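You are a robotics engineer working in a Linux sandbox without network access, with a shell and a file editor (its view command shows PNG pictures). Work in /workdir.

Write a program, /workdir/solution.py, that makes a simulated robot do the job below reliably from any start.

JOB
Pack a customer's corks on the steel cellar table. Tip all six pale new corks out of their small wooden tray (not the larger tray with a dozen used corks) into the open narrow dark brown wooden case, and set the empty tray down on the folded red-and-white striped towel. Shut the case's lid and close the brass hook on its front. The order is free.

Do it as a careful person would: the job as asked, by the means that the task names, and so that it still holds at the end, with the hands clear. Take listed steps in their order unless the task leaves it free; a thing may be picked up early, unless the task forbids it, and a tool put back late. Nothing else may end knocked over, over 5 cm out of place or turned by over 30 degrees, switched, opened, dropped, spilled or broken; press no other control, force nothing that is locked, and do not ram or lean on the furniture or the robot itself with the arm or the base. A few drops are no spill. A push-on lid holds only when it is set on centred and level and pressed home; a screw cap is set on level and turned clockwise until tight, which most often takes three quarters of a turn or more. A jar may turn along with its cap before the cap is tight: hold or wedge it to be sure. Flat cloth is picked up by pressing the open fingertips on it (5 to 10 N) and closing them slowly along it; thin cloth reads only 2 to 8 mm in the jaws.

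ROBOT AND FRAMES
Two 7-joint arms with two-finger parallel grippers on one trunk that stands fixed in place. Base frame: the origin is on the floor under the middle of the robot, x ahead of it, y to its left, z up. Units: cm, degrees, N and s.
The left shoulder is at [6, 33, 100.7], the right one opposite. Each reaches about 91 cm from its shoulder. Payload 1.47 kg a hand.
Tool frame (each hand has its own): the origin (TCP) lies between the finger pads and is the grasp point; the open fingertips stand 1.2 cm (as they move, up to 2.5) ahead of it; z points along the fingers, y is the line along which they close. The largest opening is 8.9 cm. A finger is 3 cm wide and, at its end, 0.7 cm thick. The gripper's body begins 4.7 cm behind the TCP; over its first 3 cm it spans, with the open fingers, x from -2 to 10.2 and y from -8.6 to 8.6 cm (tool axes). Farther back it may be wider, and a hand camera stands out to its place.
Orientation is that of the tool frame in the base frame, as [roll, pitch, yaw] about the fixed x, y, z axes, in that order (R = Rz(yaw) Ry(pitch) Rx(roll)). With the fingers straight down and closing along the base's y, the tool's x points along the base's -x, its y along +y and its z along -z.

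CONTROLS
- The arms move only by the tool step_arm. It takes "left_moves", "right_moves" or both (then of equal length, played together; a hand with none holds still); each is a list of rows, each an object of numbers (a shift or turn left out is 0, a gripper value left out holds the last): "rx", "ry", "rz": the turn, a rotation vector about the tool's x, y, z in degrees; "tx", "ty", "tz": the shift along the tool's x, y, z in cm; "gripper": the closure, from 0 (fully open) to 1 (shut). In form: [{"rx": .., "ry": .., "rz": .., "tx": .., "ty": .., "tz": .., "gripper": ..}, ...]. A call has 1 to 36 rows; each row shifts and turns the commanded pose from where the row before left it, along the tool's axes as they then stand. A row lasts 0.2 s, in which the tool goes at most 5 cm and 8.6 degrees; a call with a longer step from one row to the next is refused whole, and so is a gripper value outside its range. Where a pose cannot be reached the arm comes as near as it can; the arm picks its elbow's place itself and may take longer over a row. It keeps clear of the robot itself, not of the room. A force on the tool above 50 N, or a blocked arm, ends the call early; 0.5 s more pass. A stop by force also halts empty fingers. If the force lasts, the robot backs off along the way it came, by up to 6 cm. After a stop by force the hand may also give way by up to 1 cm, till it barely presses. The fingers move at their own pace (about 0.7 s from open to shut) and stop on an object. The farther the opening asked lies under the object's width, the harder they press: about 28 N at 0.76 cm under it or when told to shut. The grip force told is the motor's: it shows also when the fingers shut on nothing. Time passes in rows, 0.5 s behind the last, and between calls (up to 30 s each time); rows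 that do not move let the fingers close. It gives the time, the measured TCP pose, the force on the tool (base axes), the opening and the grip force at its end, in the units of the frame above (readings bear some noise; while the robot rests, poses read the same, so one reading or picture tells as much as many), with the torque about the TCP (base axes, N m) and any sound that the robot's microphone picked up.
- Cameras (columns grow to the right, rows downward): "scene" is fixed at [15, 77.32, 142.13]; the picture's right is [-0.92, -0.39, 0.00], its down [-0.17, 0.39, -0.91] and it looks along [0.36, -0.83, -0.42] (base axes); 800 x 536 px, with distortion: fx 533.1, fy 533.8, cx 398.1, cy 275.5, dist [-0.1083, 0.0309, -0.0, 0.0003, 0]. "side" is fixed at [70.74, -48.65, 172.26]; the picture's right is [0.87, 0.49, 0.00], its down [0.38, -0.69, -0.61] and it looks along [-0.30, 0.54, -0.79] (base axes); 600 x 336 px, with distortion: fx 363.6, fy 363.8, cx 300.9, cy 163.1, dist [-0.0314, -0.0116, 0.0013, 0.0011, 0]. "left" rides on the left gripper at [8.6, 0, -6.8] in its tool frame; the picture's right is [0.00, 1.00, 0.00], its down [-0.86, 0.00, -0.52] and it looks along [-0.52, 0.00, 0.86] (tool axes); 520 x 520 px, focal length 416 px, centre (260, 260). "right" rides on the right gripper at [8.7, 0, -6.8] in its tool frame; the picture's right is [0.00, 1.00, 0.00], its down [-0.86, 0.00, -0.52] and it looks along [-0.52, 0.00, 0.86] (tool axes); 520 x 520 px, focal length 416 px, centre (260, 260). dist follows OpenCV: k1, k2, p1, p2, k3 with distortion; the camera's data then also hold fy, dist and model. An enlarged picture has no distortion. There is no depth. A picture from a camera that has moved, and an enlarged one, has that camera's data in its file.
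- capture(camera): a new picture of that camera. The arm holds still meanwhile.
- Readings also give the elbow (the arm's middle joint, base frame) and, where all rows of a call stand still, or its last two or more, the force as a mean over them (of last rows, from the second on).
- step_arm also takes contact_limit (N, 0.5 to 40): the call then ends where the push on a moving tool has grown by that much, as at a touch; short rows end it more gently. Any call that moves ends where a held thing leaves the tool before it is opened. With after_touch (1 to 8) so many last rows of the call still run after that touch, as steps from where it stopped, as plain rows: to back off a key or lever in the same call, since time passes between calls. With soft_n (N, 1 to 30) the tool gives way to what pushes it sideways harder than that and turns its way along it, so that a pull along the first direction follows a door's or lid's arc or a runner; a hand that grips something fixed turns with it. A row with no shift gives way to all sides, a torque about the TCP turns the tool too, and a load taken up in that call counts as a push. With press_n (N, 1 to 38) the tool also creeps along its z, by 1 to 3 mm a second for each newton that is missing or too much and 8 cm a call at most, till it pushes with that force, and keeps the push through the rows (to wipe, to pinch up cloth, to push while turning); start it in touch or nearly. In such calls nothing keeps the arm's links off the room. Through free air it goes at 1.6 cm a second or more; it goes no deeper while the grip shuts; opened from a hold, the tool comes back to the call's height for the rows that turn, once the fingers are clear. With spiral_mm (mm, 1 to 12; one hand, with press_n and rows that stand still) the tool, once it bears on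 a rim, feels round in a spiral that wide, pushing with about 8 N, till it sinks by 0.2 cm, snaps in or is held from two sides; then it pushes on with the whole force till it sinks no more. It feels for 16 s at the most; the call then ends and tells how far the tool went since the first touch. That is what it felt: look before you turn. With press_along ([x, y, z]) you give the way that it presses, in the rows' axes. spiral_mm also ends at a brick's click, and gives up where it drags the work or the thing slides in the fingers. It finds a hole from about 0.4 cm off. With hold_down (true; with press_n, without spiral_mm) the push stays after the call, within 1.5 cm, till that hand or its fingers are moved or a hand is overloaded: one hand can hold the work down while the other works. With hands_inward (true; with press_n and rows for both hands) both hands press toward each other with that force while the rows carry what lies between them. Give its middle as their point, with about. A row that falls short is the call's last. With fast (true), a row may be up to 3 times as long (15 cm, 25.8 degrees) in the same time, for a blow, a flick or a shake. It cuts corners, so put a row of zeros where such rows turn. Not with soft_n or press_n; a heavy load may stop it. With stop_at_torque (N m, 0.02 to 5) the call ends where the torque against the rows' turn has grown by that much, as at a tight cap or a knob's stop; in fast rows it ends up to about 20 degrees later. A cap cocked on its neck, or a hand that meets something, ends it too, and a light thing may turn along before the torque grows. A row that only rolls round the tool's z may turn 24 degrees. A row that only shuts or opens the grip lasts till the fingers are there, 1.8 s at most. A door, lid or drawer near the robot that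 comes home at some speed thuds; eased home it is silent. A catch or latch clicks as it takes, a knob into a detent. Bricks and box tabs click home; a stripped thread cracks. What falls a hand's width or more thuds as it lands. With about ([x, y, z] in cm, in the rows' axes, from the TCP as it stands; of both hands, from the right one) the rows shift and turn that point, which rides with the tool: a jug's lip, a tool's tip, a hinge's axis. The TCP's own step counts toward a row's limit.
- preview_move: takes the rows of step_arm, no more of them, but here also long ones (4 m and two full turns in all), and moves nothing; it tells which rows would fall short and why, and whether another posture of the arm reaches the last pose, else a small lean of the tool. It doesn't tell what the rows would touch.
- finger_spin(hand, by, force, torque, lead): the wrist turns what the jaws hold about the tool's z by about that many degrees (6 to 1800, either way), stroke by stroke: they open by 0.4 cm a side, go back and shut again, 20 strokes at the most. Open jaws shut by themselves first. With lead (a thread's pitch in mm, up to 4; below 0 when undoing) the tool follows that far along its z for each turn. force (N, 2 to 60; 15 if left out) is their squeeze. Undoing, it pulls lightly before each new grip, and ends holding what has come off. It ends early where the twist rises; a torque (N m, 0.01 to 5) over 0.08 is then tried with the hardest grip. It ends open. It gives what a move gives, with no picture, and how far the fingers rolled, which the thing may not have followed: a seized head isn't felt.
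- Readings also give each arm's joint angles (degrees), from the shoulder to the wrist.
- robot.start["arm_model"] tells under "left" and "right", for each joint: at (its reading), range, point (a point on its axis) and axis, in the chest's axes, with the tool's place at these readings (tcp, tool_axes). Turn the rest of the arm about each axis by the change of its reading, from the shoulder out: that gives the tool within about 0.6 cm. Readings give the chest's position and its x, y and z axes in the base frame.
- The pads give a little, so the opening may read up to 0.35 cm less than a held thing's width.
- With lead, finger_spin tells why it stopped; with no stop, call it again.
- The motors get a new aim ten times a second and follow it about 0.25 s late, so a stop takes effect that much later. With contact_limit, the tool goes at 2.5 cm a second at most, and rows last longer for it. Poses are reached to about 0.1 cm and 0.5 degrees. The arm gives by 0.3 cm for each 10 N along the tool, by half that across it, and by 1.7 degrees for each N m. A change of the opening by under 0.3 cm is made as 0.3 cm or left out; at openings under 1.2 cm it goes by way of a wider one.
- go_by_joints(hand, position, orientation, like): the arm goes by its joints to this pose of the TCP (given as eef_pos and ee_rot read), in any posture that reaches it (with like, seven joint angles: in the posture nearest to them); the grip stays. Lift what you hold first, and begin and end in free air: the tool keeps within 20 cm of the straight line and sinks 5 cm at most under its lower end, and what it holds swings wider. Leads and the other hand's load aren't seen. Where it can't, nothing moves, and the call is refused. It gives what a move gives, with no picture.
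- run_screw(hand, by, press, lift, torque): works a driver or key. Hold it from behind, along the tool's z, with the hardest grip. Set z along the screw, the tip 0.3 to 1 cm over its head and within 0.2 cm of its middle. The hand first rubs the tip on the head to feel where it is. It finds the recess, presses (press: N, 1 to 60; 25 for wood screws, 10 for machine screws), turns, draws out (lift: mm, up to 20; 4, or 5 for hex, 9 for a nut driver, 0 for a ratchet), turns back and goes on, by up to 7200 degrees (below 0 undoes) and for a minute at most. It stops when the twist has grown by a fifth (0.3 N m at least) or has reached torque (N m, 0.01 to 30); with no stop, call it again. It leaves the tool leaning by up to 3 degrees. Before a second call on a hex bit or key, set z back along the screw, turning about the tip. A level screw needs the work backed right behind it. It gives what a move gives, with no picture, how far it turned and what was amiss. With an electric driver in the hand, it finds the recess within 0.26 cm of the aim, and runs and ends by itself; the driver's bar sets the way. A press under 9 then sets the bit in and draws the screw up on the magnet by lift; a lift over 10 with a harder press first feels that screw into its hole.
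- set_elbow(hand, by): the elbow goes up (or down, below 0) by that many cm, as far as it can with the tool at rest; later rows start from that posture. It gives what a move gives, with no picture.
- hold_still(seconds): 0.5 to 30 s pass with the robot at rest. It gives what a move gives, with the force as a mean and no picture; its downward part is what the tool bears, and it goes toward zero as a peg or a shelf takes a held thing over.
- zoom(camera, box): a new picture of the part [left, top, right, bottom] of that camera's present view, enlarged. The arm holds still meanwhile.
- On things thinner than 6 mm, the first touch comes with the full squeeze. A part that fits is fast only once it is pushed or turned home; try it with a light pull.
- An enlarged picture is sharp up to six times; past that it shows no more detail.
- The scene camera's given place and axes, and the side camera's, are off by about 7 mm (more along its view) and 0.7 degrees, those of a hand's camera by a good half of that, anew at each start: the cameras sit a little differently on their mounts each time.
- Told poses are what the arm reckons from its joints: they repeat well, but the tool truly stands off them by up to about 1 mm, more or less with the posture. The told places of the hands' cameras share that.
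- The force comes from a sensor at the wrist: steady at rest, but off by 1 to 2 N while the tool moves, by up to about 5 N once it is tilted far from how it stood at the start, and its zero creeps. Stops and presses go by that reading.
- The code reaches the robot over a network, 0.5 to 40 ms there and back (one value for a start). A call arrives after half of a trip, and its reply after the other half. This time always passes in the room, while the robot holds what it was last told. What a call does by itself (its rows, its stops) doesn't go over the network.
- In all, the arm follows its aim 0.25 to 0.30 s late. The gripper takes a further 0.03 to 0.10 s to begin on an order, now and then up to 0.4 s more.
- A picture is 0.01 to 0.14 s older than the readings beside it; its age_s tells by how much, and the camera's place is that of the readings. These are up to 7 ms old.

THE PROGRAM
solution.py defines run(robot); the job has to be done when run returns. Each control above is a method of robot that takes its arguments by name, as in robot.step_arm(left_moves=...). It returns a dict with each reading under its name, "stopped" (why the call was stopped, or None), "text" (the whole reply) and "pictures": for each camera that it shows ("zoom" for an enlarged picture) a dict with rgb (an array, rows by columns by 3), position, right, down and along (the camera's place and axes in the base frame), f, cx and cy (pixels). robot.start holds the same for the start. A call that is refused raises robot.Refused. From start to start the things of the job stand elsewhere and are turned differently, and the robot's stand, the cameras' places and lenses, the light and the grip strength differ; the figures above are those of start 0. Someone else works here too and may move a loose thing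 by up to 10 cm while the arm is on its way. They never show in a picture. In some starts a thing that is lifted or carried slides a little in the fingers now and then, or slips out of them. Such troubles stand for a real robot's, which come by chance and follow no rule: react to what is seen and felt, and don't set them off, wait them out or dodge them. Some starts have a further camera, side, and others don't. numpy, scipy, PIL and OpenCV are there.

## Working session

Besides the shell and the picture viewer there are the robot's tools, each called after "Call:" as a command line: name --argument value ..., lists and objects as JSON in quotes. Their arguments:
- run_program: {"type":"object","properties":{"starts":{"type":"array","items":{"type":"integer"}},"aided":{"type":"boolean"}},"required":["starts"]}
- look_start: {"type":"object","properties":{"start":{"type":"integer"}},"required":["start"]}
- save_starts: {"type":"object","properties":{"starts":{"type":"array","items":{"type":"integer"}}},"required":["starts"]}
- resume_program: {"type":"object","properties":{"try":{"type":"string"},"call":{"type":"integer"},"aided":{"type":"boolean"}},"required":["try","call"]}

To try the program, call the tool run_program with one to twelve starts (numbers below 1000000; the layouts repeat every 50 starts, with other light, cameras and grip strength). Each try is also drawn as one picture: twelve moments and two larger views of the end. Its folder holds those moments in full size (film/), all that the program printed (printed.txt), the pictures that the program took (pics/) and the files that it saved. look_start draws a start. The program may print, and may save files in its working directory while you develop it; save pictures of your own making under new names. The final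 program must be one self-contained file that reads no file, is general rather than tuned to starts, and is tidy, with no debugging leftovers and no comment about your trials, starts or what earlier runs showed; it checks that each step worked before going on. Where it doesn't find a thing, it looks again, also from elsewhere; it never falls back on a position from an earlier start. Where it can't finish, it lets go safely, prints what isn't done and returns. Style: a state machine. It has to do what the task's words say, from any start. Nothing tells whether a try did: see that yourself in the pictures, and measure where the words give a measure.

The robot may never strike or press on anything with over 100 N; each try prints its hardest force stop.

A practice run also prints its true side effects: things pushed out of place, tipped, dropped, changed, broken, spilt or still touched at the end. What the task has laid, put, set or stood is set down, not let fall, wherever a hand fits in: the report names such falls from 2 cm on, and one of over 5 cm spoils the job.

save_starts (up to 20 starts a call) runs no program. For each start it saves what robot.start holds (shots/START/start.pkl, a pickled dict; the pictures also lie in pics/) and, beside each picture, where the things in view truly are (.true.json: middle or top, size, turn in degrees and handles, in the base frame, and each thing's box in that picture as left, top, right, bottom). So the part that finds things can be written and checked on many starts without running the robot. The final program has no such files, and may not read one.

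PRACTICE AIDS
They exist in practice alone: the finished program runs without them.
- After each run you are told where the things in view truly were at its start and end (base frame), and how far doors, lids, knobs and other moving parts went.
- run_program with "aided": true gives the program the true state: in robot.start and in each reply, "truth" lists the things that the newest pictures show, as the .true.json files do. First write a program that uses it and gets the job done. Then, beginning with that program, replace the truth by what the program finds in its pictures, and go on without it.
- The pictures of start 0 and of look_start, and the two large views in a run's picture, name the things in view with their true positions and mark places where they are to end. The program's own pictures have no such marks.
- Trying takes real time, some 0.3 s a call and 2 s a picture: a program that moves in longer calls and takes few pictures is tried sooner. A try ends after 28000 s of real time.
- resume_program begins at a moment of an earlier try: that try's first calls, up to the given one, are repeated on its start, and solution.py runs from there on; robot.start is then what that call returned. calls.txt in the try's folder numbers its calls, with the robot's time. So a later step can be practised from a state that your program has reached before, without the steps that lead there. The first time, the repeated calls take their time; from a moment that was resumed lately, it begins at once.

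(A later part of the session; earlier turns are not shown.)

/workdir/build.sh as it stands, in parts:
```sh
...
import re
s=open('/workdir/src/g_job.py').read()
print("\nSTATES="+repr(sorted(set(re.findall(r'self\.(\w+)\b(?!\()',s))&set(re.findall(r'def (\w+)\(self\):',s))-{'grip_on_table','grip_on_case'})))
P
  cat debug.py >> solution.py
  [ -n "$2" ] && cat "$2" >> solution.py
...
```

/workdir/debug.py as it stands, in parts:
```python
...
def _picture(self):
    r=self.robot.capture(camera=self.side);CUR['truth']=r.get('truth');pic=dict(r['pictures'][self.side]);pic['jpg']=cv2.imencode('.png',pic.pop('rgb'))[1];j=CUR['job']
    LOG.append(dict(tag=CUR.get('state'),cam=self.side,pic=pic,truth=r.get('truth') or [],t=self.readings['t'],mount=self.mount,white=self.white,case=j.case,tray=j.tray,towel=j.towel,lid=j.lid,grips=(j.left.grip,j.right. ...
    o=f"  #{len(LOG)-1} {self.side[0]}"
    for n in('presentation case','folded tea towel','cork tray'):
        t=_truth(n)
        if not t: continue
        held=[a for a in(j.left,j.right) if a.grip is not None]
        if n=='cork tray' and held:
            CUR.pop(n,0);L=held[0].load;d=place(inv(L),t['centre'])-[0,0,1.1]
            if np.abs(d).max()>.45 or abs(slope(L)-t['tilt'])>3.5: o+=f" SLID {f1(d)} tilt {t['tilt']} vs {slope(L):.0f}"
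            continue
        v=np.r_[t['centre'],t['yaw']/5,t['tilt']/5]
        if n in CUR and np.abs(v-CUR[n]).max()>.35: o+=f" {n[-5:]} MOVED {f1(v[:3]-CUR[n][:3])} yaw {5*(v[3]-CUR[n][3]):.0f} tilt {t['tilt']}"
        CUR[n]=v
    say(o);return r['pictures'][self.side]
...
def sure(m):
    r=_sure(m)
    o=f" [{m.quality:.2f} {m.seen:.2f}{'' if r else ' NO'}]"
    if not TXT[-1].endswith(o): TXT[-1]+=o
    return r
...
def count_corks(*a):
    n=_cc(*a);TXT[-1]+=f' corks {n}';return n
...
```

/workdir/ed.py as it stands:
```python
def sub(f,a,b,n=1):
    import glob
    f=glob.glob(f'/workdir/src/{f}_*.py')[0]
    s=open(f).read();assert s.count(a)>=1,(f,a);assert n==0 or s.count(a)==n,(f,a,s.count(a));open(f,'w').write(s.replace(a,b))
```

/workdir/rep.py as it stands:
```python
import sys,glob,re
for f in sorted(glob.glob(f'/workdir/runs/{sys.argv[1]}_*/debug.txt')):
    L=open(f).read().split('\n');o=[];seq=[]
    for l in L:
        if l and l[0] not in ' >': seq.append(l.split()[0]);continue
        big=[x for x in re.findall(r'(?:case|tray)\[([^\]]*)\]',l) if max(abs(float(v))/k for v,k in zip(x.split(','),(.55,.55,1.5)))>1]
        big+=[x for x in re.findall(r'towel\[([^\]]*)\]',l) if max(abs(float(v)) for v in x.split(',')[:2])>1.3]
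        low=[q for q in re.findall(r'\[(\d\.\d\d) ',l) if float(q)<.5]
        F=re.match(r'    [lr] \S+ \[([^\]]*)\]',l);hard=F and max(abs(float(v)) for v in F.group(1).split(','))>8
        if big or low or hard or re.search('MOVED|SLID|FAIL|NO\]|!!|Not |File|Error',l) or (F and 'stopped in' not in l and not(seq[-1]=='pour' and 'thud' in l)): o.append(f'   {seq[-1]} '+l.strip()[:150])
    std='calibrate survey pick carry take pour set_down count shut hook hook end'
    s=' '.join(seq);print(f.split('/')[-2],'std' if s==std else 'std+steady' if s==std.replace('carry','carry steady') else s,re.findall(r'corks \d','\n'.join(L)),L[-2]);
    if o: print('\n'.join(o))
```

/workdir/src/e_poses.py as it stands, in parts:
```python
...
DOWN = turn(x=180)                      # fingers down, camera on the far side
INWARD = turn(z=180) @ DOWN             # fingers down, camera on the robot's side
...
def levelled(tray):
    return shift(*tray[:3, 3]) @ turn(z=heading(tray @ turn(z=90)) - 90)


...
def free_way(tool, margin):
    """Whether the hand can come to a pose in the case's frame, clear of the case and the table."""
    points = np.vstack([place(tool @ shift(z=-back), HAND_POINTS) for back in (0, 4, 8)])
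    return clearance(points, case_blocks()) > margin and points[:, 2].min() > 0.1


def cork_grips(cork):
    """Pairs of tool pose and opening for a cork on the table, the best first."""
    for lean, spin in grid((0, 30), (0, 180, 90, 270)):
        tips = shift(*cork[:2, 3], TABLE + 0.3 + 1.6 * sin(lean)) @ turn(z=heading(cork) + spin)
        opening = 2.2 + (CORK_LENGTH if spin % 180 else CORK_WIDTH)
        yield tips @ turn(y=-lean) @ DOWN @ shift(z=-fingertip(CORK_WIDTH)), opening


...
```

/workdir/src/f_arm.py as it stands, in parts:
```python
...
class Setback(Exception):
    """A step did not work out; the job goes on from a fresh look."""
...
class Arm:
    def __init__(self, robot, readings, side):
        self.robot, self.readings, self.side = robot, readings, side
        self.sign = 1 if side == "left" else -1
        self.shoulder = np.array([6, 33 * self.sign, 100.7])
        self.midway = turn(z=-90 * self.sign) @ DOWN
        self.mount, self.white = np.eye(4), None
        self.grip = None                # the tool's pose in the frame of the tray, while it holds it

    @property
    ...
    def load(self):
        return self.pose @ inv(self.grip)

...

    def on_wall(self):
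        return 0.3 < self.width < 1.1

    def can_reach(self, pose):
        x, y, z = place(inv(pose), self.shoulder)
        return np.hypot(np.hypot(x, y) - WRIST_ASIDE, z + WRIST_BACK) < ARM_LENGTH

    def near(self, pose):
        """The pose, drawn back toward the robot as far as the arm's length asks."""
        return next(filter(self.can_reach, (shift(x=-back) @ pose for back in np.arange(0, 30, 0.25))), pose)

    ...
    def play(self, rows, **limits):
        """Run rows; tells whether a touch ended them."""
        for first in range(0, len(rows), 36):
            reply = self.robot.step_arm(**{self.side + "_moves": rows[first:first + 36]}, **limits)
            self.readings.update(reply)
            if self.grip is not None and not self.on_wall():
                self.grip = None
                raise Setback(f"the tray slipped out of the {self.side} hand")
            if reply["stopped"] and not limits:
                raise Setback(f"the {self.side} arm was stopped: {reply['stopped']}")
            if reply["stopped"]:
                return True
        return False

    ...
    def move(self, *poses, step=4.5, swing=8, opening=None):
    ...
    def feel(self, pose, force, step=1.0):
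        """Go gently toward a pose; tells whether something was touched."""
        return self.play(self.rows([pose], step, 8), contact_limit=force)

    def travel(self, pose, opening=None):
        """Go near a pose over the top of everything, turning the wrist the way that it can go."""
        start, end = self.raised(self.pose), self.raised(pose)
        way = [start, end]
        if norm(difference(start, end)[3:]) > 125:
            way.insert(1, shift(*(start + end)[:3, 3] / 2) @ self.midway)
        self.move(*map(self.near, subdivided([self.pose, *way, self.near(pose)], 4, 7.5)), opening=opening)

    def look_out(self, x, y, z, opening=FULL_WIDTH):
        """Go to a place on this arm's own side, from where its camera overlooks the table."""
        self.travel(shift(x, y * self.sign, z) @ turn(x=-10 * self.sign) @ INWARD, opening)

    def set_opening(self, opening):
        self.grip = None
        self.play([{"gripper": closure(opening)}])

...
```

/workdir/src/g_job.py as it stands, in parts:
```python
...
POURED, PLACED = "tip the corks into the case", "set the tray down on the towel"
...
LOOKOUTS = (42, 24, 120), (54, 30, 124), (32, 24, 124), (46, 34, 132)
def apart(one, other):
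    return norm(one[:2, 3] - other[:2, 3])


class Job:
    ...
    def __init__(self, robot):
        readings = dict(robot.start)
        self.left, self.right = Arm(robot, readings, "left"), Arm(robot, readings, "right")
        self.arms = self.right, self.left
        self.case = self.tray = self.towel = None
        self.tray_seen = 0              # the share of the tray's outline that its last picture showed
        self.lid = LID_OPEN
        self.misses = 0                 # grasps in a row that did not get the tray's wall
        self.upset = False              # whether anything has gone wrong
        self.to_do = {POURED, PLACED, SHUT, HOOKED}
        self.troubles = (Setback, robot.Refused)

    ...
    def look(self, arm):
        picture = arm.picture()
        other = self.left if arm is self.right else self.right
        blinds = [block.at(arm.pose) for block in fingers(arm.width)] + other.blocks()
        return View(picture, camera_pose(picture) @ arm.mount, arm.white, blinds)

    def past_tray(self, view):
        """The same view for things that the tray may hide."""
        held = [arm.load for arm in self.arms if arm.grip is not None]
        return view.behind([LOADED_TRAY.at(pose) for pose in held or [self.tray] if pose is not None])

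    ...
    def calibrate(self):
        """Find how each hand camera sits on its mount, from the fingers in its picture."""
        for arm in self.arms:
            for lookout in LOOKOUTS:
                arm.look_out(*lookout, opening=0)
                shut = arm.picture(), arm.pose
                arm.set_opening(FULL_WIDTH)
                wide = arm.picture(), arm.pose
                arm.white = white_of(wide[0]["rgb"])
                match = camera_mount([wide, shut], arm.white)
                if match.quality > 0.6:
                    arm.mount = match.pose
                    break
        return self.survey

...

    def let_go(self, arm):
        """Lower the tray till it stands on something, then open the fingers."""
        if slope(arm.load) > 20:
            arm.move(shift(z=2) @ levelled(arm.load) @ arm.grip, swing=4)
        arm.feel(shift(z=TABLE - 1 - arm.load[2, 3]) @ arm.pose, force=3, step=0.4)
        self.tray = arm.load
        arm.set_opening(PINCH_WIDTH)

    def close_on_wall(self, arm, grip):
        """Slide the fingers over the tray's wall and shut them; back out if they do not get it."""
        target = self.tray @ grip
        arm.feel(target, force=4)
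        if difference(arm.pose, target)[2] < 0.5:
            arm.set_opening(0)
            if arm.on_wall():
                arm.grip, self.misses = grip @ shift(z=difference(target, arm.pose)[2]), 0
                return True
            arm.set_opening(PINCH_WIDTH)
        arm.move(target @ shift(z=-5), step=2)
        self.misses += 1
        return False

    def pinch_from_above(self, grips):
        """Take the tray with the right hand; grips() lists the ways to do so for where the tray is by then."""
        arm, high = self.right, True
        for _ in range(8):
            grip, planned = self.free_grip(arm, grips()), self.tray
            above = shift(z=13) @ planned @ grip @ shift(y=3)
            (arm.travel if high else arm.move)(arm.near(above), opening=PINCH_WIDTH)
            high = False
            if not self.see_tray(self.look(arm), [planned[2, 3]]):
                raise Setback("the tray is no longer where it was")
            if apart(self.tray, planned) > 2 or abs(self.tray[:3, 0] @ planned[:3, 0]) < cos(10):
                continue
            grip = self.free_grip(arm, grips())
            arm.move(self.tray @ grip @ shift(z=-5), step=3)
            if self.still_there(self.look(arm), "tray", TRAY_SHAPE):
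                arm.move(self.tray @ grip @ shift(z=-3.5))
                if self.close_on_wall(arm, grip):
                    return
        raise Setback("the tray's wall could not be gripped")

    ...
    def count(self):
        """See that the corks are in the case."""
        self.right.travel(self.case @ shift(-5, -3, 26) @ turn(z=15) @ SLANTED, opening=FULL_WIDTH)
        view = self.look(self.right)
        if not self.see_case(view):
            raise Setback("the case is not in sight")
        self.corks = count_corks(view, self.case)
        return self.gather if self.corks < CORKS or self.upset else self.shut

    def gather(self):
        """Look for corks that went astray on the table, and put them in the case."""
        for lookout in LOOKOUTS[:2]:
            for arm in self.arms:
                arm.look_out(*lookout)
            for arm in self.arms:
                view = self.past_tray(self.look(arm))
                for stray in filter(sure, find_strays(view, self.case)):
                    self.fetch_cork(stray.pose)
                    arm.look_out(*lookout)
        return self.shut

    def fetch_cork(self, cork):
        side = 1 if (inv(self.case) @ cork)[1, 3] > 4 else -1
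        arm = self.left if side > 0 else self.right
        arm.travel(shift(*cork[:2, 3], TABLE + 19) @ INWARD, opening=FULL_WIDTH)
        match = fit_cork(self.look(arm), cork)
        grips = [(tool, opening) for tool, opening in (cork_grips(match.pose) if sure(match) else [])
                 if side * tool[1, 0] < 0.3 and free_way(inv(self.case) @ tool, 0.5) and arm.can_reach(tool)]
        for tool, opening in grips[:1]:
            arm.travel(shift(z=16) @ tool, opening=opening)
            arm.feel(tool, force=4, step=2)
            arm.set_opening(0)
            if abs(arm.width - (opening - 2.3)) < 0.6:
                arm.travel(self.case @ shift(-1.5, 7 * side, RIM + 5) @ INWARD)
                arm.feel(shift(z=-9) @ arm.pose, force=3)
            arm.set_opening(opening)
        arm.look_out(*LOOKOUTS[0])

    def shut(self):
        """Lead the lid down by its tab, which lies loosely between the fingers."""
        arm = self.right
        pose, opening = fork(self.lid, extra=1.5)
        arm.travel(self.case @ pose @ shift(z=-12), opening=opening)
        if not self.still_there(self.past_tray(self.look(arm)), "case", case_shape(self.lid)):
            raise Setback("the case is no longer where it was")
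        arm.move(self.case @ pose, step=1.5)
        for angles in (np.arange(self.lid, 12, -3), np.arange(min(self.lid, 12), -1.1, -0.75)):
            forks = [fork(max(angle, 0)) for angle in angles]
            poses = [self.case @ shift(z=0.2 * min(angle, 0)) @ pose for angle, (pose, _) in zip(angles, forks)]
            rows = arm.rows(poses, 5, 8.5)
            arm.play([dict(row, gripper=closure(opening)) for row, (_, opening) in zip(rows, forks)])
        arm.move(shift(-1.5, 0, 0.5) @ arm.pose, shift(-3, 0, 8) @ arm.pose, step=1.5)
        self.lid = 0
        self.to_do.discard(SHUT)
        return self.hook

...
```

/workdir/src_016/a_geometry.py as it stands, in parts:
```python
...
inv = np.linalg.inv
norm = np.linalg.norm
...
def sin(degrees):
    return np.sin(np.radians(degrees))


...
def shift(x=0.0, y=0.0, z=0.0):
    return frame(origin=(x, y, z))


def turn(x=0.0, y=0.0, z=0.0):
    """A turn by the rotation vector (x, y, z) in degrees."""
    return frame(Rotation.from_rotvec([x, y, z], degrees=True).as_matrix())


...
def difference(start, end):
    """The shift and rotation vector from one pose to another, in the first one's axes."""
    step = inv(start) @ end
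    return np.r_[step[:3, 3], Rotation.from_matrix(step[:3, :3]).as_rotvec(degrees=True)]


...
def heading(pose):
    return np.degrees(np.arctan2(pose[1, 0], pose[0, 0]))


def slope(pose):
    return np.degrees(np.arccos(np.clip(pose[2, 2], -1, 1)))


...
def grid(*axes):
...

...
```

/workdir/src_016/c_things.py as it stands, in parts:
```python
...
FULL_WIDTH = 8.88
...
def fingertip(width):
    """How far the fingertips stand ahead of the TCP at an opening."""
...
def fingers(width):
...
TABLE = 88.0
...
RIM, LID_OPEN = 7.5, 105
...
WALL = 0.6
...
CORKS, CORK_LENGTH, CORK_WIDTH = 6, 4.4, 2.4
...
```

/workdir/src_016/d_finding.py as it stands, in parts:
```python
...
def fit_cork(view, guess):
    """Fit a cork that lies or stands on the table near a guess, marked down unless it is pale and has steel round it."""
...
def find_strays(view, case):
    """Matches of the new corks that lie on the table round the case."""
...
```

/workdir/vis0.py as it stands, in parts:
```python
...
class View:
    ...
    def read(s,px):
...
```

Call:
run_program --starts '[10,11,12,27,13,25]' --aided true

```text
start 10: the program ran to its end; ended at 247 s after 131 calls; force stops 0; side effects: none; picture: runs/017_start10/film.png
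truly, at the start (base frame, cm): cork tray middle [62.2, -24.0, 89.1], turned -180.0 degrees; presentation case middle [62.2, -2.0, 91.7], turned -90.0 degrees; new cork middle [66.7, -21.2, 90.8], turned 130.0 degrees; new cork middle [62.2, -21.2, 90.8], turned -177.0 degrees; new cork middle [57.7, -21.2, 90.8], turned -124.0 degrees; new cork middle [66.7, -26.8, 90.8], turned 165.0 degrees; new cork middle [62.2, -26.8, 90.8], turned -99.0 degrees; new cork middle [57.7, -26.8, 90.8], turned 35.0 degrees; folded tea towel middle [62.2, 20.0, 88.8], turned 90.0 degrees; sommelier case lid middle [70.2, -2.0, 100.9], turned to 105.0 degrees (shut 0.0, open 105.0); sommelier case hook middle [55.7, -0.4, 92.6], turned to 70.0 degrees (shut 0.0, open 70.0)
truly, at the end (base frame, cm): cork tray middle [61.6, 20.3, 90.8], turned 90.0 degrees; presentation case middle [62.2, -2.2, 91.7], turned -89.0 degrees; new cork middle [63.7, -1.9, 89.8], turned -180.0 degrees; new cork middle [59.1, 2.9, 89.8], turned -163.0 degrees; new cork middle [61.7, 3.0, 89.8], turned 20.0 degrees; new cork middle [64.9, 4.0, 89.8], turned -155.0 degrees; new cork middle [59.9, -1.6, 89.8], turned 77.0 degrees; new cork middle [62.7, 8.4, 89.8], turned -89.0 degrees; folded tea towel middle [62.2, 20.0, 88.8], turned 90.0 degrees; sommelier case lid middle [62.2, -2.3, 96.3], turned to -0.0 degrees (shut 0.0, open 105.0); sommelier case hook middle [55.7, -1.8, 94.1], turned to 0.0 degrees (shut 0.0, open 70.0)
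truly, parts that move: sommelier case lid turns from 0 (shut) to 105 (open) degrees: 105 at the start, -0 to 105 on the way, -0 at the end; sommelier case hook turns from 0 (shut) to 70 (open) degrees: 70 at the start, -0 to 70 on the way, 0 at the end; cork mill front roller turns from 0 (shut) to 360 (open) degrees: 0 at the start, 0 to 0 on the way, 0 at the end; cork mill drawer slides from 0 (shut) to 120 (open) mm: 0 at the start, 0 to 0 on the way, 0 at the end; cork mill rear roller turns from 0 (shut) to 360 (open) degrees: 0 at the start, 0 to 0 on the way, 0 at the end; cork mill crank turns from 0 (shut) to 360 (open) degrees: 0 at the start, 0 to 0 on the way, 0 at the end; haze meter power switch turns from 0 (shut) to 70 (open) degrees: 0 at the start, 0 to 0 on the way, 0 at the end
carry: the tray slipped out of the right hand
Done: tip the corks into the case
Done: set the tray down on the towel
Done: shut the lid
Done: close the hook

start 11: the program ran to its end; ended at 193 s after 101 calls; force stops 0; side effects: none; picture: runs/017_start11/film.png
truly, at the start (base frame, cm): cork tray middle [50.8, -24.0, 89.1], turned -180.0 degrees; presentation case middle [50.8, -2.0, 91.7], turned -90.0 degrees; new cork middle [55.3, -21.2, 90.8], turned 130.0 degrees; new cork middle [50.8, -21.2, 90.8], turned -177.0 degrees; new cork middle [46.3, -21.2, 90.8], turned -124.0 degrees; new cork middle [55.3, -26.8, 90.8], turned 165.0 degrees; new cork middle [50.8, -26.8, 90.8], turned -99.0 degrees; new cork middle [46.3, -26.8, 90.8], turned 35.0 degrees; folded tea towel middle [50.8, 20.0, 88.8], turned 90.0 degrees; sommelier case lid middle [58.8, -2.0, 100.9], turned to 105.0 degrees (shut 0.0, open 105.0); sommelier case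 hook middle [44.3, -0.4, 92.6], turned to 70.0 degrees (shut 0.0, open 70.0); measuring jug middle [47.3, -42.9, 95.2], turned -90.0 degrees
truly, at the end (base frame, cm): cork tray middle [50.8, 20.2, 90.8], turned -90.0 degrees; presentation case middle [50.8, -2.0, 91.7], turned -90.0 degrees; new cork middle [51.8, -1.3, 89.8], turned -91.0 degrees; new cork middle [49.5, 8.3, 89.8], turned -90.0 degrees; new cork middle [54.3, 1.1, 92.2], turned -23.0 degrees; new cork middle [53.2, 5.1, 89.8], turned -90.0 degrees; new cork middle [53.7, 3.1, 91.2], turned 74.0 degrees; new cork middle [53.1, -5.9, 89.8], turned 75.0 degrees; folded tea towel middle [50.8, 20.0, 88.8], turned 90.0 degrees; sommelier case lid middle [50.7, -2.1, 96.3], turned to -0.0 degrees (shut 0.0, open 105.0); sommelier case hook middle [44.3, -1.6, 94.1], turned to 0.0 degrees (shut 0.0, open 70.0); used cork middle [77.3, 16.0, 90.8], turned -22.0 degrees
truly, parts that move: sommelier case lid turns from 0 (shut) to 105 (open) degrees: 105 at the start, -0 to 105 on the way, -0 at the end; sommelier case hook turns from 0 (shut) to 70 (open) degrees: 70 at the start, -0 to 70 on the way, 0 at the end; cork mill drawer slides from 0 (shut) to 120 (open) mm: 0 at the start, 0 to 0 on the way, 0 at the end; cork mill front roller turns from 0 (shut) to 360 (open) degrees: 0 at the start, 0 to 0 on the way, 0 at the end; cork mill rear roller turns from 0 (shut) to 360 (open) degrees: 0 at the start, 0 to 0 on the way, 0 at the end; haze meter power switch turns from 0 (shut) to 70 (open) degrees: 0 at the start, 0 to 0 on the way, 0 at the end
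carry: the tray slipped out of the right hand
Done: tip the corks into the case
Done: set the tray down on the towel
Done: shut the lid
Done: close the hook

start 12: the program ran to its end; ended at 768 s after 316 calls; force stops 0; side effects: new cork was dropped, not set down; new cork was dropped, not set down; new cork was dropped, not set down; picture: runs/017_start12/film.png
truly, at the start (base frame, cm): cork tray middle [63.5, -19.0, 89.1], turned 180.0 degrees; presentation case middle [63.5, 3.0, 91.7], turned -90.0 degrees; new cork middle [68.0, -16.2, 90.8], turned 130.0 degrees; new cork middle [63.5, -16.2, 90.8], turned -177.0 degrees; new cork middle [59.0, -16.2, 90.8], turned -124.0 degrees; new cork middle [68.0, -21.8, 90.8], turned 165.0 degrees; new cork middle [63.5, -21.8, 90.8], turned -99.0 degrees; new cork middle [59.0, -21.8, 90.8], turned 35.0 degrees; folded tea towel middle [63.5, 25.0, 88.8], turned 90.0 degrees; sommelier case lid middle [71.5, 2.9, 100.9], turned to 105.0 degrees (shut 0.0, open 105.0); sommelier case hook middle [57.0, 4.6, 92.6], turned to 70.0 degrees (shut 0.0, open 70.0)
truly, at the end (base frame, cm): cork tray middle [63.1, 24.6, 90.8], turned -91.0 degrees; presentation case middle [63.4, 1.1, 91.7], turned -88.0 degrees; new cork middle [65.1, -8.2, 89.8], turned -65.0 degrees; new cork middle [59.4, -25.1, 89.1], turned 20.0 degrees; new cork middle [62.2, -5.5, 89.8], turned -88.0 degrees; new cork middle [65.0, -24.9, 89.1], turned -125.0 degrees; new cork middle [63.0, -7.2, 91.3], turned 79.0 degrees; new cork middle [61.5, -1.5, 89.8], turned 2.0 degrees; folded tea towel middle [63.5, 25.0, 88.8], turned 90.0 degrees; sommelier case lid middle [63.3, 1.1, 96.3], turned to -0.0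 degrees (shut 0.0, open 105.0); sommelier case hook middle [56.9, 1.4, 94.1], turned to 0.0 degrees (shut 0.0, open 70.0)
truly, parts that move: sommelier case lid turns from 0 (shut) to 105 (open) degrees: 105 at the start, -0 to 105 on the way, -0 at the end; sommelier case hook turns from 0 (shut) to 70 (open) degrees: 70 at the start, -0 to 70 on the way, 0 at the end; cork mill front roller turns from 0 (shut) to 360 (open) degrees: 0 at the start, 0 to 0 on the way, 0 at the end; cork mill drawer slides from 0 (shut) to 120 (open) mm: 0 at the start, 0 to 0 on the way, 0 at the end; cork mill rear roller turns from 0 (shut) to 360 (open) degrees: 0 at the start, 0 to 0 on the way, 0 at the end; cork mill crank turns from 0 (shut) to 360 (open) degrees: 0 at the start, 0 to 0 on the way, 0 at the end
carry: the tray slipped out of the right hand
gather: the right arm fell short of its aim
gather: the right arm fell short of its aim
gather: the right arm fell short of its aim
gather: the right arm fell short of its aim
Done: tip the corks into the case
Done: set the tray down on the towel
Done: shut the lid
Done: close the hook

start 27: the program ran to its end; ended at 202 s after 97 calls; force stops 0; side effects: none; picture: runs/017_start27/film.png
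truly, at the start (base frame, cm): cork tray middle [54.0, -29.0, 89.1], turned -180.0 degrees; presentation case middle [54.0, -7.0, 91.7], turned -90.0 degrees; new cork middle [58.5, -26.2, 90.8], turned 130.0 degrees; new cork middle [54.0, -26.2, 90.8], turned -177.0 degrees; new cork middle [49.5, -26.2, 90.8], turned -124.0 degrees; new cork middle [58.5, -31.8, 90.8], turned 165.0 degrees; new cork middle [54.0, -31.8, 90.8], turned -99.0 degrees; new cork middle [49.5, -31.8, 90.8], turned 35.0 degrees; folded tea towel middle [54.0, 15.0, 88.8], turned 90.0 degrees; sommelier case lid middle [62.0, -7.0, 100.9], turned to 105.0 degrees (shut 0.0, open 105.0); sommelier case hook middle [47.5, -5.4, 92.6], turned to 70.0 degrees (shut 0.0, open 70.0); measuring jug middle [50.5, -47.9, 95.2], turned -90.0 degrees
truly, at the end (base frame, cm): cork tray middle [53.9, 15.5, 90.8], turned -91.0 degrees; presentation case middle [54.1, -7.0, 91.7], turned -90.0 degrees; new cork middle [57.4, -3.2, 91.0], turned -132.0 degrees; new cork middle [56.6, -7.8, 89.8], turned 86.0 degrees; new cork middle [56.6, -14.9, 89.8], turned -84.0 degrees; new cork middle [55.8, 0.2, 89.8], turned -80.0 degrees; new cork middle [56.5, -5.4, 89.9], turned -95.0 degrees; new cork middle [56.5, -11.1, 89.8], turned 95.0 degrees; folded tea towel middle [54.0, 15.0, 88.8], turned 90.0 degrees; sommelier case lid middle [54.0, -7.1, 96.3], turned to -0.0 degrees (shut 0.0, open 105.0); sommelier case hook middle [47.5, -6.5, 94.1], turned to 0.0 degrees (shut 0.0, open 70.0)
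truly, parts that move: sommelier case lid turns from 0 (shut) to 105 (open) degrees: 105 at the start, -0 to 105 on the way, -0 at the end; sommelier case hook turns from 0 (shut) to 70 (open) degrees: 70 at the start, -0 to 70 on the way, 0 at the end; cork mill drawer slides from 0 (shut) to 120 (open) mm: 0 at the start, 0 to 0 on the way, 0 at the end; cork mill front roller turns from 0 (shut) to 360 (open) degrees: 0 at the start, 0 to 0 on the way, 0 at the end
set_down: the tray slipped out of the left hand
Done: tip the corks into the case
Done: set the tray down on the towel
Done: shut the lid
Done: close the hook

start 13: the program ran to its end; ended at 140 s after 74 calls; force stops 0; side effects: none; picture: runs/017_start13/film.png
truly, at the start (base frame, cm): cork tray middle [61.4, -23.1, 89.1], turned -4.0 degrees; presentation case middle [70.3, -2.0, 91.7], turned -90.0 degrees; new cork middle [56.7, -25.6, 90.8], turned -54.0 degrees; new cork middle [61.2, -25.9, 90.8], turned -1.0 degrees; new cork middle [65.7, -26.2, 90.8], turned 52.0 degrees; new cork middle [57.1, -20.0, 90.8], turned -19.0 degrees; new cork middle [61.6, -20.3, 90.8], turned 78.0 degrees; new cork middle [66.1, -20.6, 90.8], turned -149.0 degrees; folded tea towel middle [70.3, 20.0, 88.8], turned 90.0 degrees; sommelier case lid middle [78.3, -2.1, 100.9], turned to 105.0 degrees (shut 0.0, open 105.0); sommelier case hook middle [63.8, -0.4, 92.6], turned to 70.0 degrees (shut 0.0, open 70.0)
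truly, at the end (base frame, cm): cork tray middle [70.0, 20.5, 90.8], turned 90.0 degrees; presentation case middle [70.4, -2.2, 91.7], turned -89.0 degrees; new cork middle [72.7, -6.6, 89.8], turned -176.0 degrees; new cork middle [71.7, -0.6, 89.8], turned 86.0 degrees; new cork middle [67.2, 2.1, 89.9], turned -13.0 degrees; new cork middle [73.9, 3.7, 89.9], turned 0.0 degrees; new cork middle [70.9, 3.3, 89.8], turned 174.0 degrees; new cork middle [68.0, 6.8, 89.8], turned -59.0 degrees; folded tea towel middle [70.3, 20.0, 88.8], turned 90.0 degrees; sommelier case lid middle [70.3, -2.3, 96.3], turned to -0.0 degrees (shut 0.0, open 105.0); sommelier case hook middle [63.8, -1.8, 94.1], turned to 0.0 degrees (shut 0.0, open 70.0); used cork middle [96.8, 16.0, 90.8], turned -22.0 degrees
truly, parts that move: sommelier case lid turns from 0 (shut) to 105 (open) degrees: 105 at the start, -0 to 105 on the way, -0 at the end; sommelier case hook turns from 0 (shut) to 70 (open) degrees: 70 at the start, -0 to 70 on the way, 0 at the end; cork mill drawer slides from 0 (shut) to 120 (open) mm: 0 at the start, 0 to 0 on the way, 0 at the end; cork mill crank turns from 0 (shut) to 360 (open) degrees: 0 at the start, 0 to 0 on the way, 0 at the end
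Done: tip the corks into the case
Done: set the tray down on the towel
Done: shut the lid
Done: close the hook

start 25: the program ran to its end; ended at 252 s after 101 calls; force stops 0; side effects: new cork on the floor; new cork on the floor; new cork on the floor; new cork on the floor; new cork on the floor; new cork on the floor; picture: runs/017_start25/film.png
truly, at the start (base frame, cm): cork tray middle [53.2, -24.0, 89.1], turned -180.0 degrees; presentation case middle [53.2, -2.0, 91.7], turned -90.0 degrees; new cork middle [57.7, -21.2, 90.8], turned 130.0 degrees; new cork middle [53.2, -21.2, 90.8], turned -177.0 degrees; new cork middle [48.7, -21.2, 90.8], turned -124.0 degrees; new cork middle [57.7, -26.8, 90.8], turned 165.0 degrees; new cork middle [53.2, -26.8, 90.8], turned -99.0 degrees; new cork middle [48.7, -26.8, 90.8], turned 35.0 degrees; folded tea towel middle [53.2, 20.0, 88.8], turned 90.0 degrees; sommelier case lid middle [61.2, -2.0, 100.9], turned to 105.0 degrees (shut 0.0, open 105.0); sommelier case hook middle [46.7, -0.4, 92.6], turned to 70.0 degrees (shut 0.0, open 70.0); measuring jug middle [49.7, -42.9, 95.2], turned -90.0 degrees
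truly, at the end (base frame, cm): cork tray middle [45.2, -17.9, 1.1], turned -131.0 degrees; presentation case middle [53.2, -2.0, 91.7], turned -90.0 degrees; new cork middle [28.1, -7.3, 2.2], turned 122.0 degrees; new cork middle [36.3, -5.7, 1.1], turned 15.0 degrees; new cork middle [25.9, 4.2, 1.1], turned -31.0 degrees; new cork middle [25.1, -9.3, 2.2], turned 144.0 degrees; new cork middle [23.9, 8.8, 1.1], turned -135.0 degrees; new cork middle [16.6, -20.3, 1.1], turned -31.0 degrees; folded tea towel middle [53.2, 20.0, 88.8], turned 90.0 degrees; sommelier case lid middle [61.2, -2.0, 100.9], turned to 105.0 degrees (shut 0.0, open 105.0); sommelier case hook middle [46.7, -0.4, 92.6], turned to 70.0 degrees (shut 0.0, open 70.0); measuring jug middle [49.7, -42.9, 95.2], turned -90.0 degrees; cellar sample bottle middle [49.7, -60.0, 103.0], turned 90.0 degrees
truly, parts that move: sommelier case lid turns from 0 (shut) to 105 (open) degrees: 105 at the start, 105 to 105 on the way, 105 at the end; sommelier case hook turns from 0 (shut) to 70 (open) degrees: 70 at the start, 70 to 70 on the way, 70 at the end; cork mill drawer slides from 0 (shut) to 120 (open) mm: 0 at the start, 0 to 0 on the way, 0 at the end; cork mill front roller turns from 0 (shut) to 360 (open) degrees: 0 at the start, 0 to 0 on the way, 0 at the end; cork mill rear roller turns from 0 (shut) to 360 (open) degrees: 0 at the start, 0 to 0 on the way, 0 at the end; haze meter power switch turns from 0 (shut) to 70 (open) degrees: 0 at the start, 0 to 0 on the way, 0 at the end
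carry: the tray slipped out of the right hand
survey: the tray is not in sight
survey: the tray is not in sight
pick: the hand cannot get at the tray
survey: the tray is not in sight
survey: the tray is not in sight
Not found: tray
Not done: tip the corks into the case
Not done: set the tray down on the towel
Not done: shut the lid
Not done: close the hook
```

```bash
cd /workdir && grep -h -A3 DROP runs/017_start25/debug.txt | cut -c1-150; sed -n '/^count/,$p' runs/017_start12/debug.txt | grep -v "^>" | cut -c1-170 | head -90
```

```text
   DROP right [-4.8, -8.6, 10.5, 0.0]
    r 36.6 [-1.3, -0.2, 1.7] 3.16 thud, thud, thud 
    r 37.7 [0.2, 0.3, 0.1] 0.0 thud, thud 
  !! Setback('the tray slipped out of the right hand')
count 138.8
  #24 r [0.59 0.97] case[0.1, -0.4, -0.2] corks 0
gather 142.2
  #25 r [0.49 1.00]
  !! fetch [0.6, -28.3, 1.2]
  #26 r [0.63 1.00]
    r 165.5 [0.0, 0.6, 0.1] 4.55  stopped in row 5 (right hand): the force on the tool changed by as muc [0.51 1.00]
  !! fetch [-4.4, -28.2, 1.2]
  #27 r [0.62 1.00]
    r 184.5 [-0.5, 0.3, 0.4] 4.6  stopped in row 7 (right hand): the force on the tool changed by as muc [0.75 1.00]
  !! fetch [-0.1, -24.8, 1.2]
  #28 r [0.73 1.00]
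    r 207.4 [-0.4, 0.6, 1.1] 4.6  stopped in row 9 (right hand): the force on the tool changed by as muc [0.60 1.00]
  !! fetch [-9.9, -30.6, 1.2]
  #29 r [0.63 1.00]
    r 243.0 [-0.1, 1.5, 0.6] 2.29  stopped in row 9 (right hand): the force on the tool changed by as muc [0.71 1.00]
  !! fetch [-13.8, -22.8, 2.2]
  #30 r  case MOVED [-0.2, -1.1, 0.0] yaw 1 tilt 0 [0.75 1.00]
    r 277.4 [0.2, 0.3, 1.0] 2.37  stopped in row 9 (right hand): the force on the tool changed by as muc [0.67 1.00]
  !! fetch [-7.2, -25.5, 1.2]
  #31 r [0.67 1.00]
    r 297.6 [-0.4, 0.5, 0.7] 4.55  stopped in row 8 (right hand): the force on the tool changed by as muc
  #32 l
  #33 r [0.58 1.00]
  !! fetch [-0.4, -23.5, 1.2]
  #34 r [0.66 1.00]
    r 332.1 [-0.3, 0.3, 0.0] 4.55  stopped in row 9 (right hand): the force on the tool changed by as muc [0.40 1.00 NO] [0.66 1.00]
  !! fetch [-8.0, -23.8, 1.2]
  #35 r [0.62 1.00]
    r 358.8 [-0.4, 0.2, 0.2] 4.6  stopped in row 8 (right hand): the force on the tool changed by as muc
  !! Setback('the right arm fell short of its aim')
recover 365.8
survey 365.8
    r 369.0 [-0.6, 0.5, 0.1] 8.84 thud 
  #36 r [0.77 0.44] case[-0.1, 0.0, -0.1]
  #37 l
count 370.8
  #38 r [0.58 0.97] case[0.1, -0.4, -0.5] corks 2
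gather 378.0
  #39 r [0.47 1.00]
  !! fetch [0.7, -27.1, 1.2]
  #40 r [0.60 1.00]
    r 398.0 [-0.2, 0.2, -0.6] 4.6  stopped in row 5 (right hand): the force on the tool changed by as muc [0.48 1.00]
  !! fetch [-4.3, -26.6, 1.2]
  #41 r [0.54 1.00]
    r 416.1 [-0.3, 0.4, 0.1] 4.6  stopped in row 7 (right hand): the force on the tool changed by as muc [0.67 1.00]
  !! fetch [-0.3, -22.2, 1.2]
  #42 r [0.68 1.00]
    r 439.4 [-0.1, 0.1, 0.8] 4.6  stopped in row 8 (right hand): the force on the tool changed by as muc
  !! Setback('the right arm fell short of its aim')
recover 446.6
survey 446.6
    r 449.5 [-0.1, 0.2, -0.5] 8.89 thud 
  #43 r [0.78 0.46] case[-0.1, 0.0, -0.1]
  #44 l
count 450.7
  #45 r [0.59 0.97] case[0.1, -0.5, -0.5] corks 3
gather 457.9
  #46 r [0.58 1.00]
  !! fetch [1.2, -26.5, 1.2]
  #47 r [0.60 1.00]
    r 478.0 [-0.2, 0.5, -0.3] 4.6  stopped in row 5 (right hand): the force on the tool changed by as muc [0.49 1.00]
  !! fetch [-4.4, -26.6, 1.2]
  #48 r [0.55 1.00]
    r 496.2 [-0.6, 0.4, -0.2] 4.55  stopped in row 8 (right hand): the force on the tool changed by as muc [0.58 1.00]
  !! fetch [-14.9, -5.8, 1.2]
  #49 r [0.65 1.00]
  !! Setback('the right arm fell short of its aim')
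recover 527.0
survey 527.0
  #50 r [0.76 0.46] case[-0.1, 0.0, -0.1]
  #51 l
count 531.2
  #52 r [0.59 0.98] case[0.1, -0.4, -0.5] corks 3
gather 538.0
  #53 r [0.52 1.00]
  !! fetch [1.2, -26.5, 1.2]
  #54 r [0.58 1.00]
    r 557.0 [-0.5, 0.5, -0.3] 4.6  stopped in row 6 (right hand): the force on the tool changed by as muc [0.44 1.00]
  !! fetch [-4.3, -26.7, 1.2]
  #55 r [0.56 1.00]
    r 575.1 [-0.5, 0.7, 0.1] 4.6  stopped in row 7 (right hand): the force on the tool changed by as muc [0.56 1.00]
  !! fetch [-11.0, -9.8, 1.2]
  #56 r [0.60 1.00]
  !! Setback('the right arm fell short of its aim')
recover 597.1
survey 597.1
    r 599.9 [-0.6, 0.3, -0.3] 8.89 thud, thud 
  #57 r [0.77 0.46] case[-0.1, 0.0, 0.0]
  #58 l
```

```bash
cd /workdir && python3 - <<'P'
from ed import sub
s=open('src/g_job.py').read()
a=s.index('    def gather');b=s.index('    def shut')
s=s[:a]+'''    def gather(self):
        """Look for corks that went astray on the table, and put them in the case."""
        mistaken = []
        for lookout in LOOKOUTS[:2]:
            for attempt in range(3 * CORKS):
                views = [self.past_tray(view) for view in self.look_out(lookout)]
                strays = [match.pose for view in views for match in find_strays(view, self.case)
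                          if sure(match) and all(apart(match.pose, spot) > 3 for spot in mistaken)]
                if not strays:
                    break
                stray = strays[attempt % len(strays)]
                if not self.fetch_cork(stray):
                    mistaken.append(stray)
            else:
                self.to_do.add(POURED)
        return self.shut

    def fetch_cork(self, stray):
        """Try to put a cork in the case; tells whether a closer look showed that it is one."""
        arm = self.left if (inv(self.case) @ stray)[1, 3] > 4 else self.right
        arm.travel(shift(*stray[:2, 3], TABLE + 19) @ INWARD, opening=FULL_WIDTH)
        match = fit_cork(self.look(arm), stray)
        if not sure(match):
            return False
        grips = [(tool, width) for tool, width in cork_grips(match.pose)
                 if arm.sign * tool[1, 0] < 0.05 and arm.can_reach(tool) and free_way(inv(self.case) @ tool, 0.5)]
        if grips:
            tool, width = grips[self.misses % len(grips)]
            arm.travel(shift(z=16) @ tool, opening=width + 1.6)
            if self.close_on(arm, match.pose, inv(match.pose) @ tool, width):
                arm.travel(self.case @ shift(-1.5, 4 * arm.sign, RIM + 5) @ INWARD)
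                self.let_go(arm)
        return True

'''+s[b:]
a=s.index('    def let_go');b=s.index('    def pinch_from_above')
s=s[:a]+'''    def let_go(self, arm):
        """Lower what the hand holds till it stands on something, then open the fingers."""
        if arm.held == WALL and slope(arm.load) > 20:
            arm.move(shift(z=2) @ levelled(arm.load) @ arm.grip, swing=4)
        arm.feel(shift(z=TABLE - 1 - arm.load[2, 3]) @ arm.pose, force=3, step=0.4)
        if arm.held == WALL:
            self.tray = arm.load
        arm.set_opening(arm.held + 1)

    def close_on(self, arm, thing, grip, width):
        """Slide the fingers round a part of a thing and shut them; back out if they do not get it."""
        target, opening = thing @ grip, arm.width
        arm.feel(target, force=4)
        if norm(difference(arm.pose, target)[:3]) < 0.6:
            arm.set_opening(0)
            if arm.grips(width):
                arm.grip, arm.held, self.misses = inv(thing) @ arm.pose, width, 0
                return True
            arm.set_opening(opening)
        arm.move(arm.near(arm.pose @ shift(z=-4)), step=2)
        self.misses += 1
        return False

'''+s[b:]
open('src/g_job.py','w').write(s)
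sub('g','self.close_on_wall(arm, grip)','self.close_on(arm, self.tray, grip, WALL)',2)
sub('g','''            for arm in self.arms:
                arm.look_out(*lookout)
            for view in map(self.look, self.arms):
''','''            for view in self.look_out(lookout):
''')
sub('g','''    def past_tray(self, view):''','''    def look_out(self, lookout):
        for arm in self.arms:
            arm.look_out(*lookout)
        return [self.look(arm) for arm in self.arms]

    def past_tray(self, view):''')
sub('g','''        self.corks = count_corks(view, self.case)
        return self.gather if self.corks < CORKS or self.upset else self.shut''','''        return self.gather if count_corks(view, self.case) < CORKS or self.upset else self.shut''')
sub('g',"did not get the tray's wall","got nothing")
sub('e','''    """Pairs of tool pose and opening for a cork on the table, the best first."""
    for lean, spin in grid((0, 30), (0, 180, 90, 270)):
        tips = shift(*cork[:2, 3], TABLE + 0.3 + 1.6 * sin(lean)) @ turn(z=heading(cork) + spin)
        opening = 2.2 + (CORK_LENGTH if spin % 180 else CORK_WIDTH)
        yield tips @ turn(y=-lean) @ DOWN @ shift(z=-fingertip(CORK_WIDTH)), opening
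''','''    """Tool poses for a cork on the table, the best first, each with the width that it grips."""
    standing = abs(cork[2, 0]) > 0.7
    for lean, spin in grid((0, 30), (0, 180, 90, 270)):
        tips = shift(*cork[:2, 3], TABLE + 0.45 + 1.6 * sin(lean)) @ turn(z=heading(cork @ turn(z=90)) + 90 + spin)
        width = CORK_LENGTH if spin % 180 and not standing else CORK_WIDTH
        yield tips @ turn(y=-lean) @ DOWN @ shift(z=-fingertip(CORK_WIDTH)), width
''')
sub('f','''        self.grip = None                # the tool's pose in the frame of the tray, while it holds it
''','''        self.grip = None                # the tool's pose in the frame of the thing that it holds
        self.held = None                # the width of the part between its fingers
''')
sub('f','''    def on_wall(self):
        return 0.3 < self.width < 1.1
''','''    def grips(self, width):
        return -0.3 - 0.1 * width < self.width - width < 0.5
''')
sub('f','''not self.on_wall():
                self.grip = None
                raise Setback(f"the tray slipped out of the {self.side} hand")''','''not self.grips(self.held):
                self.grip = self.held = None
                raise Setback(f"the {self.side} hand lost its hold")''')
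sub('f','''        self.grip = None
        self.play([{"gripper"''','''        self.grip = self.held = None
        self.play([{"gripper"''')
s=open('debug.py').read()
open('debug.py','w').write(s.replace("if a.grip is not None]","if a.held==WALL]"))
P
python3 rep.py 017 2>/dev/null | grep -v "^   gather.*\(#\|stopped\)" | awk '/^017/{p=($1!~/start(12|25)/)} p' | cut -c1-190
```

```text
017_start10 calibrate survey pick carry recover survey pick carry steady take pour set_down count gather shut hook hook end ['corks 6'] end 246.5 cpu 55
   survey #4 r [0.68 1.00] tray[0.0, 0.2, 0.4] [0.75 0.54] case[0.0, 0.3, 0.5] [0.00 0.00 NO] towel FAIL
   carry !! Setback('the tray slipped out of the right hand')
   pick #14 l SLID [0.0, 0.2, 0.1] tilt 0 vs 4 [0.73 0.61] case[-0.2, -0.1, -0.1]
   count #32 r [0.47 0.92] case[-0.2, -0.1, 0.3] corks 6
   shut r 226.0 [0.2, 0.2, 0.2] 3.28 thud
017_start11 calibrate survey pick carry recover survey pick carry take pour set_down count gather shut hook hook end ['corks 5'] end 193.1 cpu 33
   survey #4 r [0.72 1.00] tray[0.0, -0.0, -0.1] [0.69 0.62] case[0.1, 0.1, 0.1] [0.00 -0.00 NO] towel FAIL
   carry r 34.6 [-0.3, -0.3, -0.2] 3.19 thud, thud
   carry !! Setback('the tray slipped out of the right hand')
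   pour #20 r SLID [-0.0, 0.5, 0.1] tilt 1 vs 3 [0.62 0.34] case[-0.1, 0.2, -0.6]
017_start13 std ['corks 6'] end 140.2 cpu 21
   survey #4 r [0.70 1.00] tray[-0.1, 0.1, 0.4] [0.78 0.57] case[0.0, 0.3, 0.3] [0.02 0.05 NO] towel FAIL
   take #11 l SLID [-0.0, 0.2, 0.5] tilt 1 vs 0 [0.60 0.64]
   take #12 l SLID [-0.0, 0.1, 0.5] tilt 1 vs 0 [0.66 0.41] tray[-0.0, 0.0, 0.3]
   shut r 118.5 [0.0, 0.6, -1.3] 3.16 thud
017_start27 calibrate survey pick carry take pour set_down recover survey take set_down count gather shut hook hook end ['corks 6'] end 202.5 cpu 41
   survey #4 r [0.69 1.00] tray[-0.2, 0.0, 0.1] [0.62 0.83] case[0.0, 0.1, -0.3] [0.07 0.05 NO] towel FAIL
   carry #10 l SLID [0.1, -0.1, 0.7] tilt 2 vs 0 [0.73 0.56] case[0.2, 0.1, 0.1]
   take #11 l SLID [0.0, -0.0, 0.7] tilt 2 vs 0 [0.52 0.65]
   take #12 l SLID [0.0, -0.0, 0.7] tilt 2 vs 0 [0.69 0.41] tray[0.0, -0.1, -0.0]
   set_down !! Setback('the tray slipped out of the left hand')
   survey #16 r [0.00 0.00 NO] tray FAIL [0.59 0.83] case[0.0, 0.2, -0.5]
   shut r 182.7 [0.2, 0.2, 0.1] 3.12 thud
```

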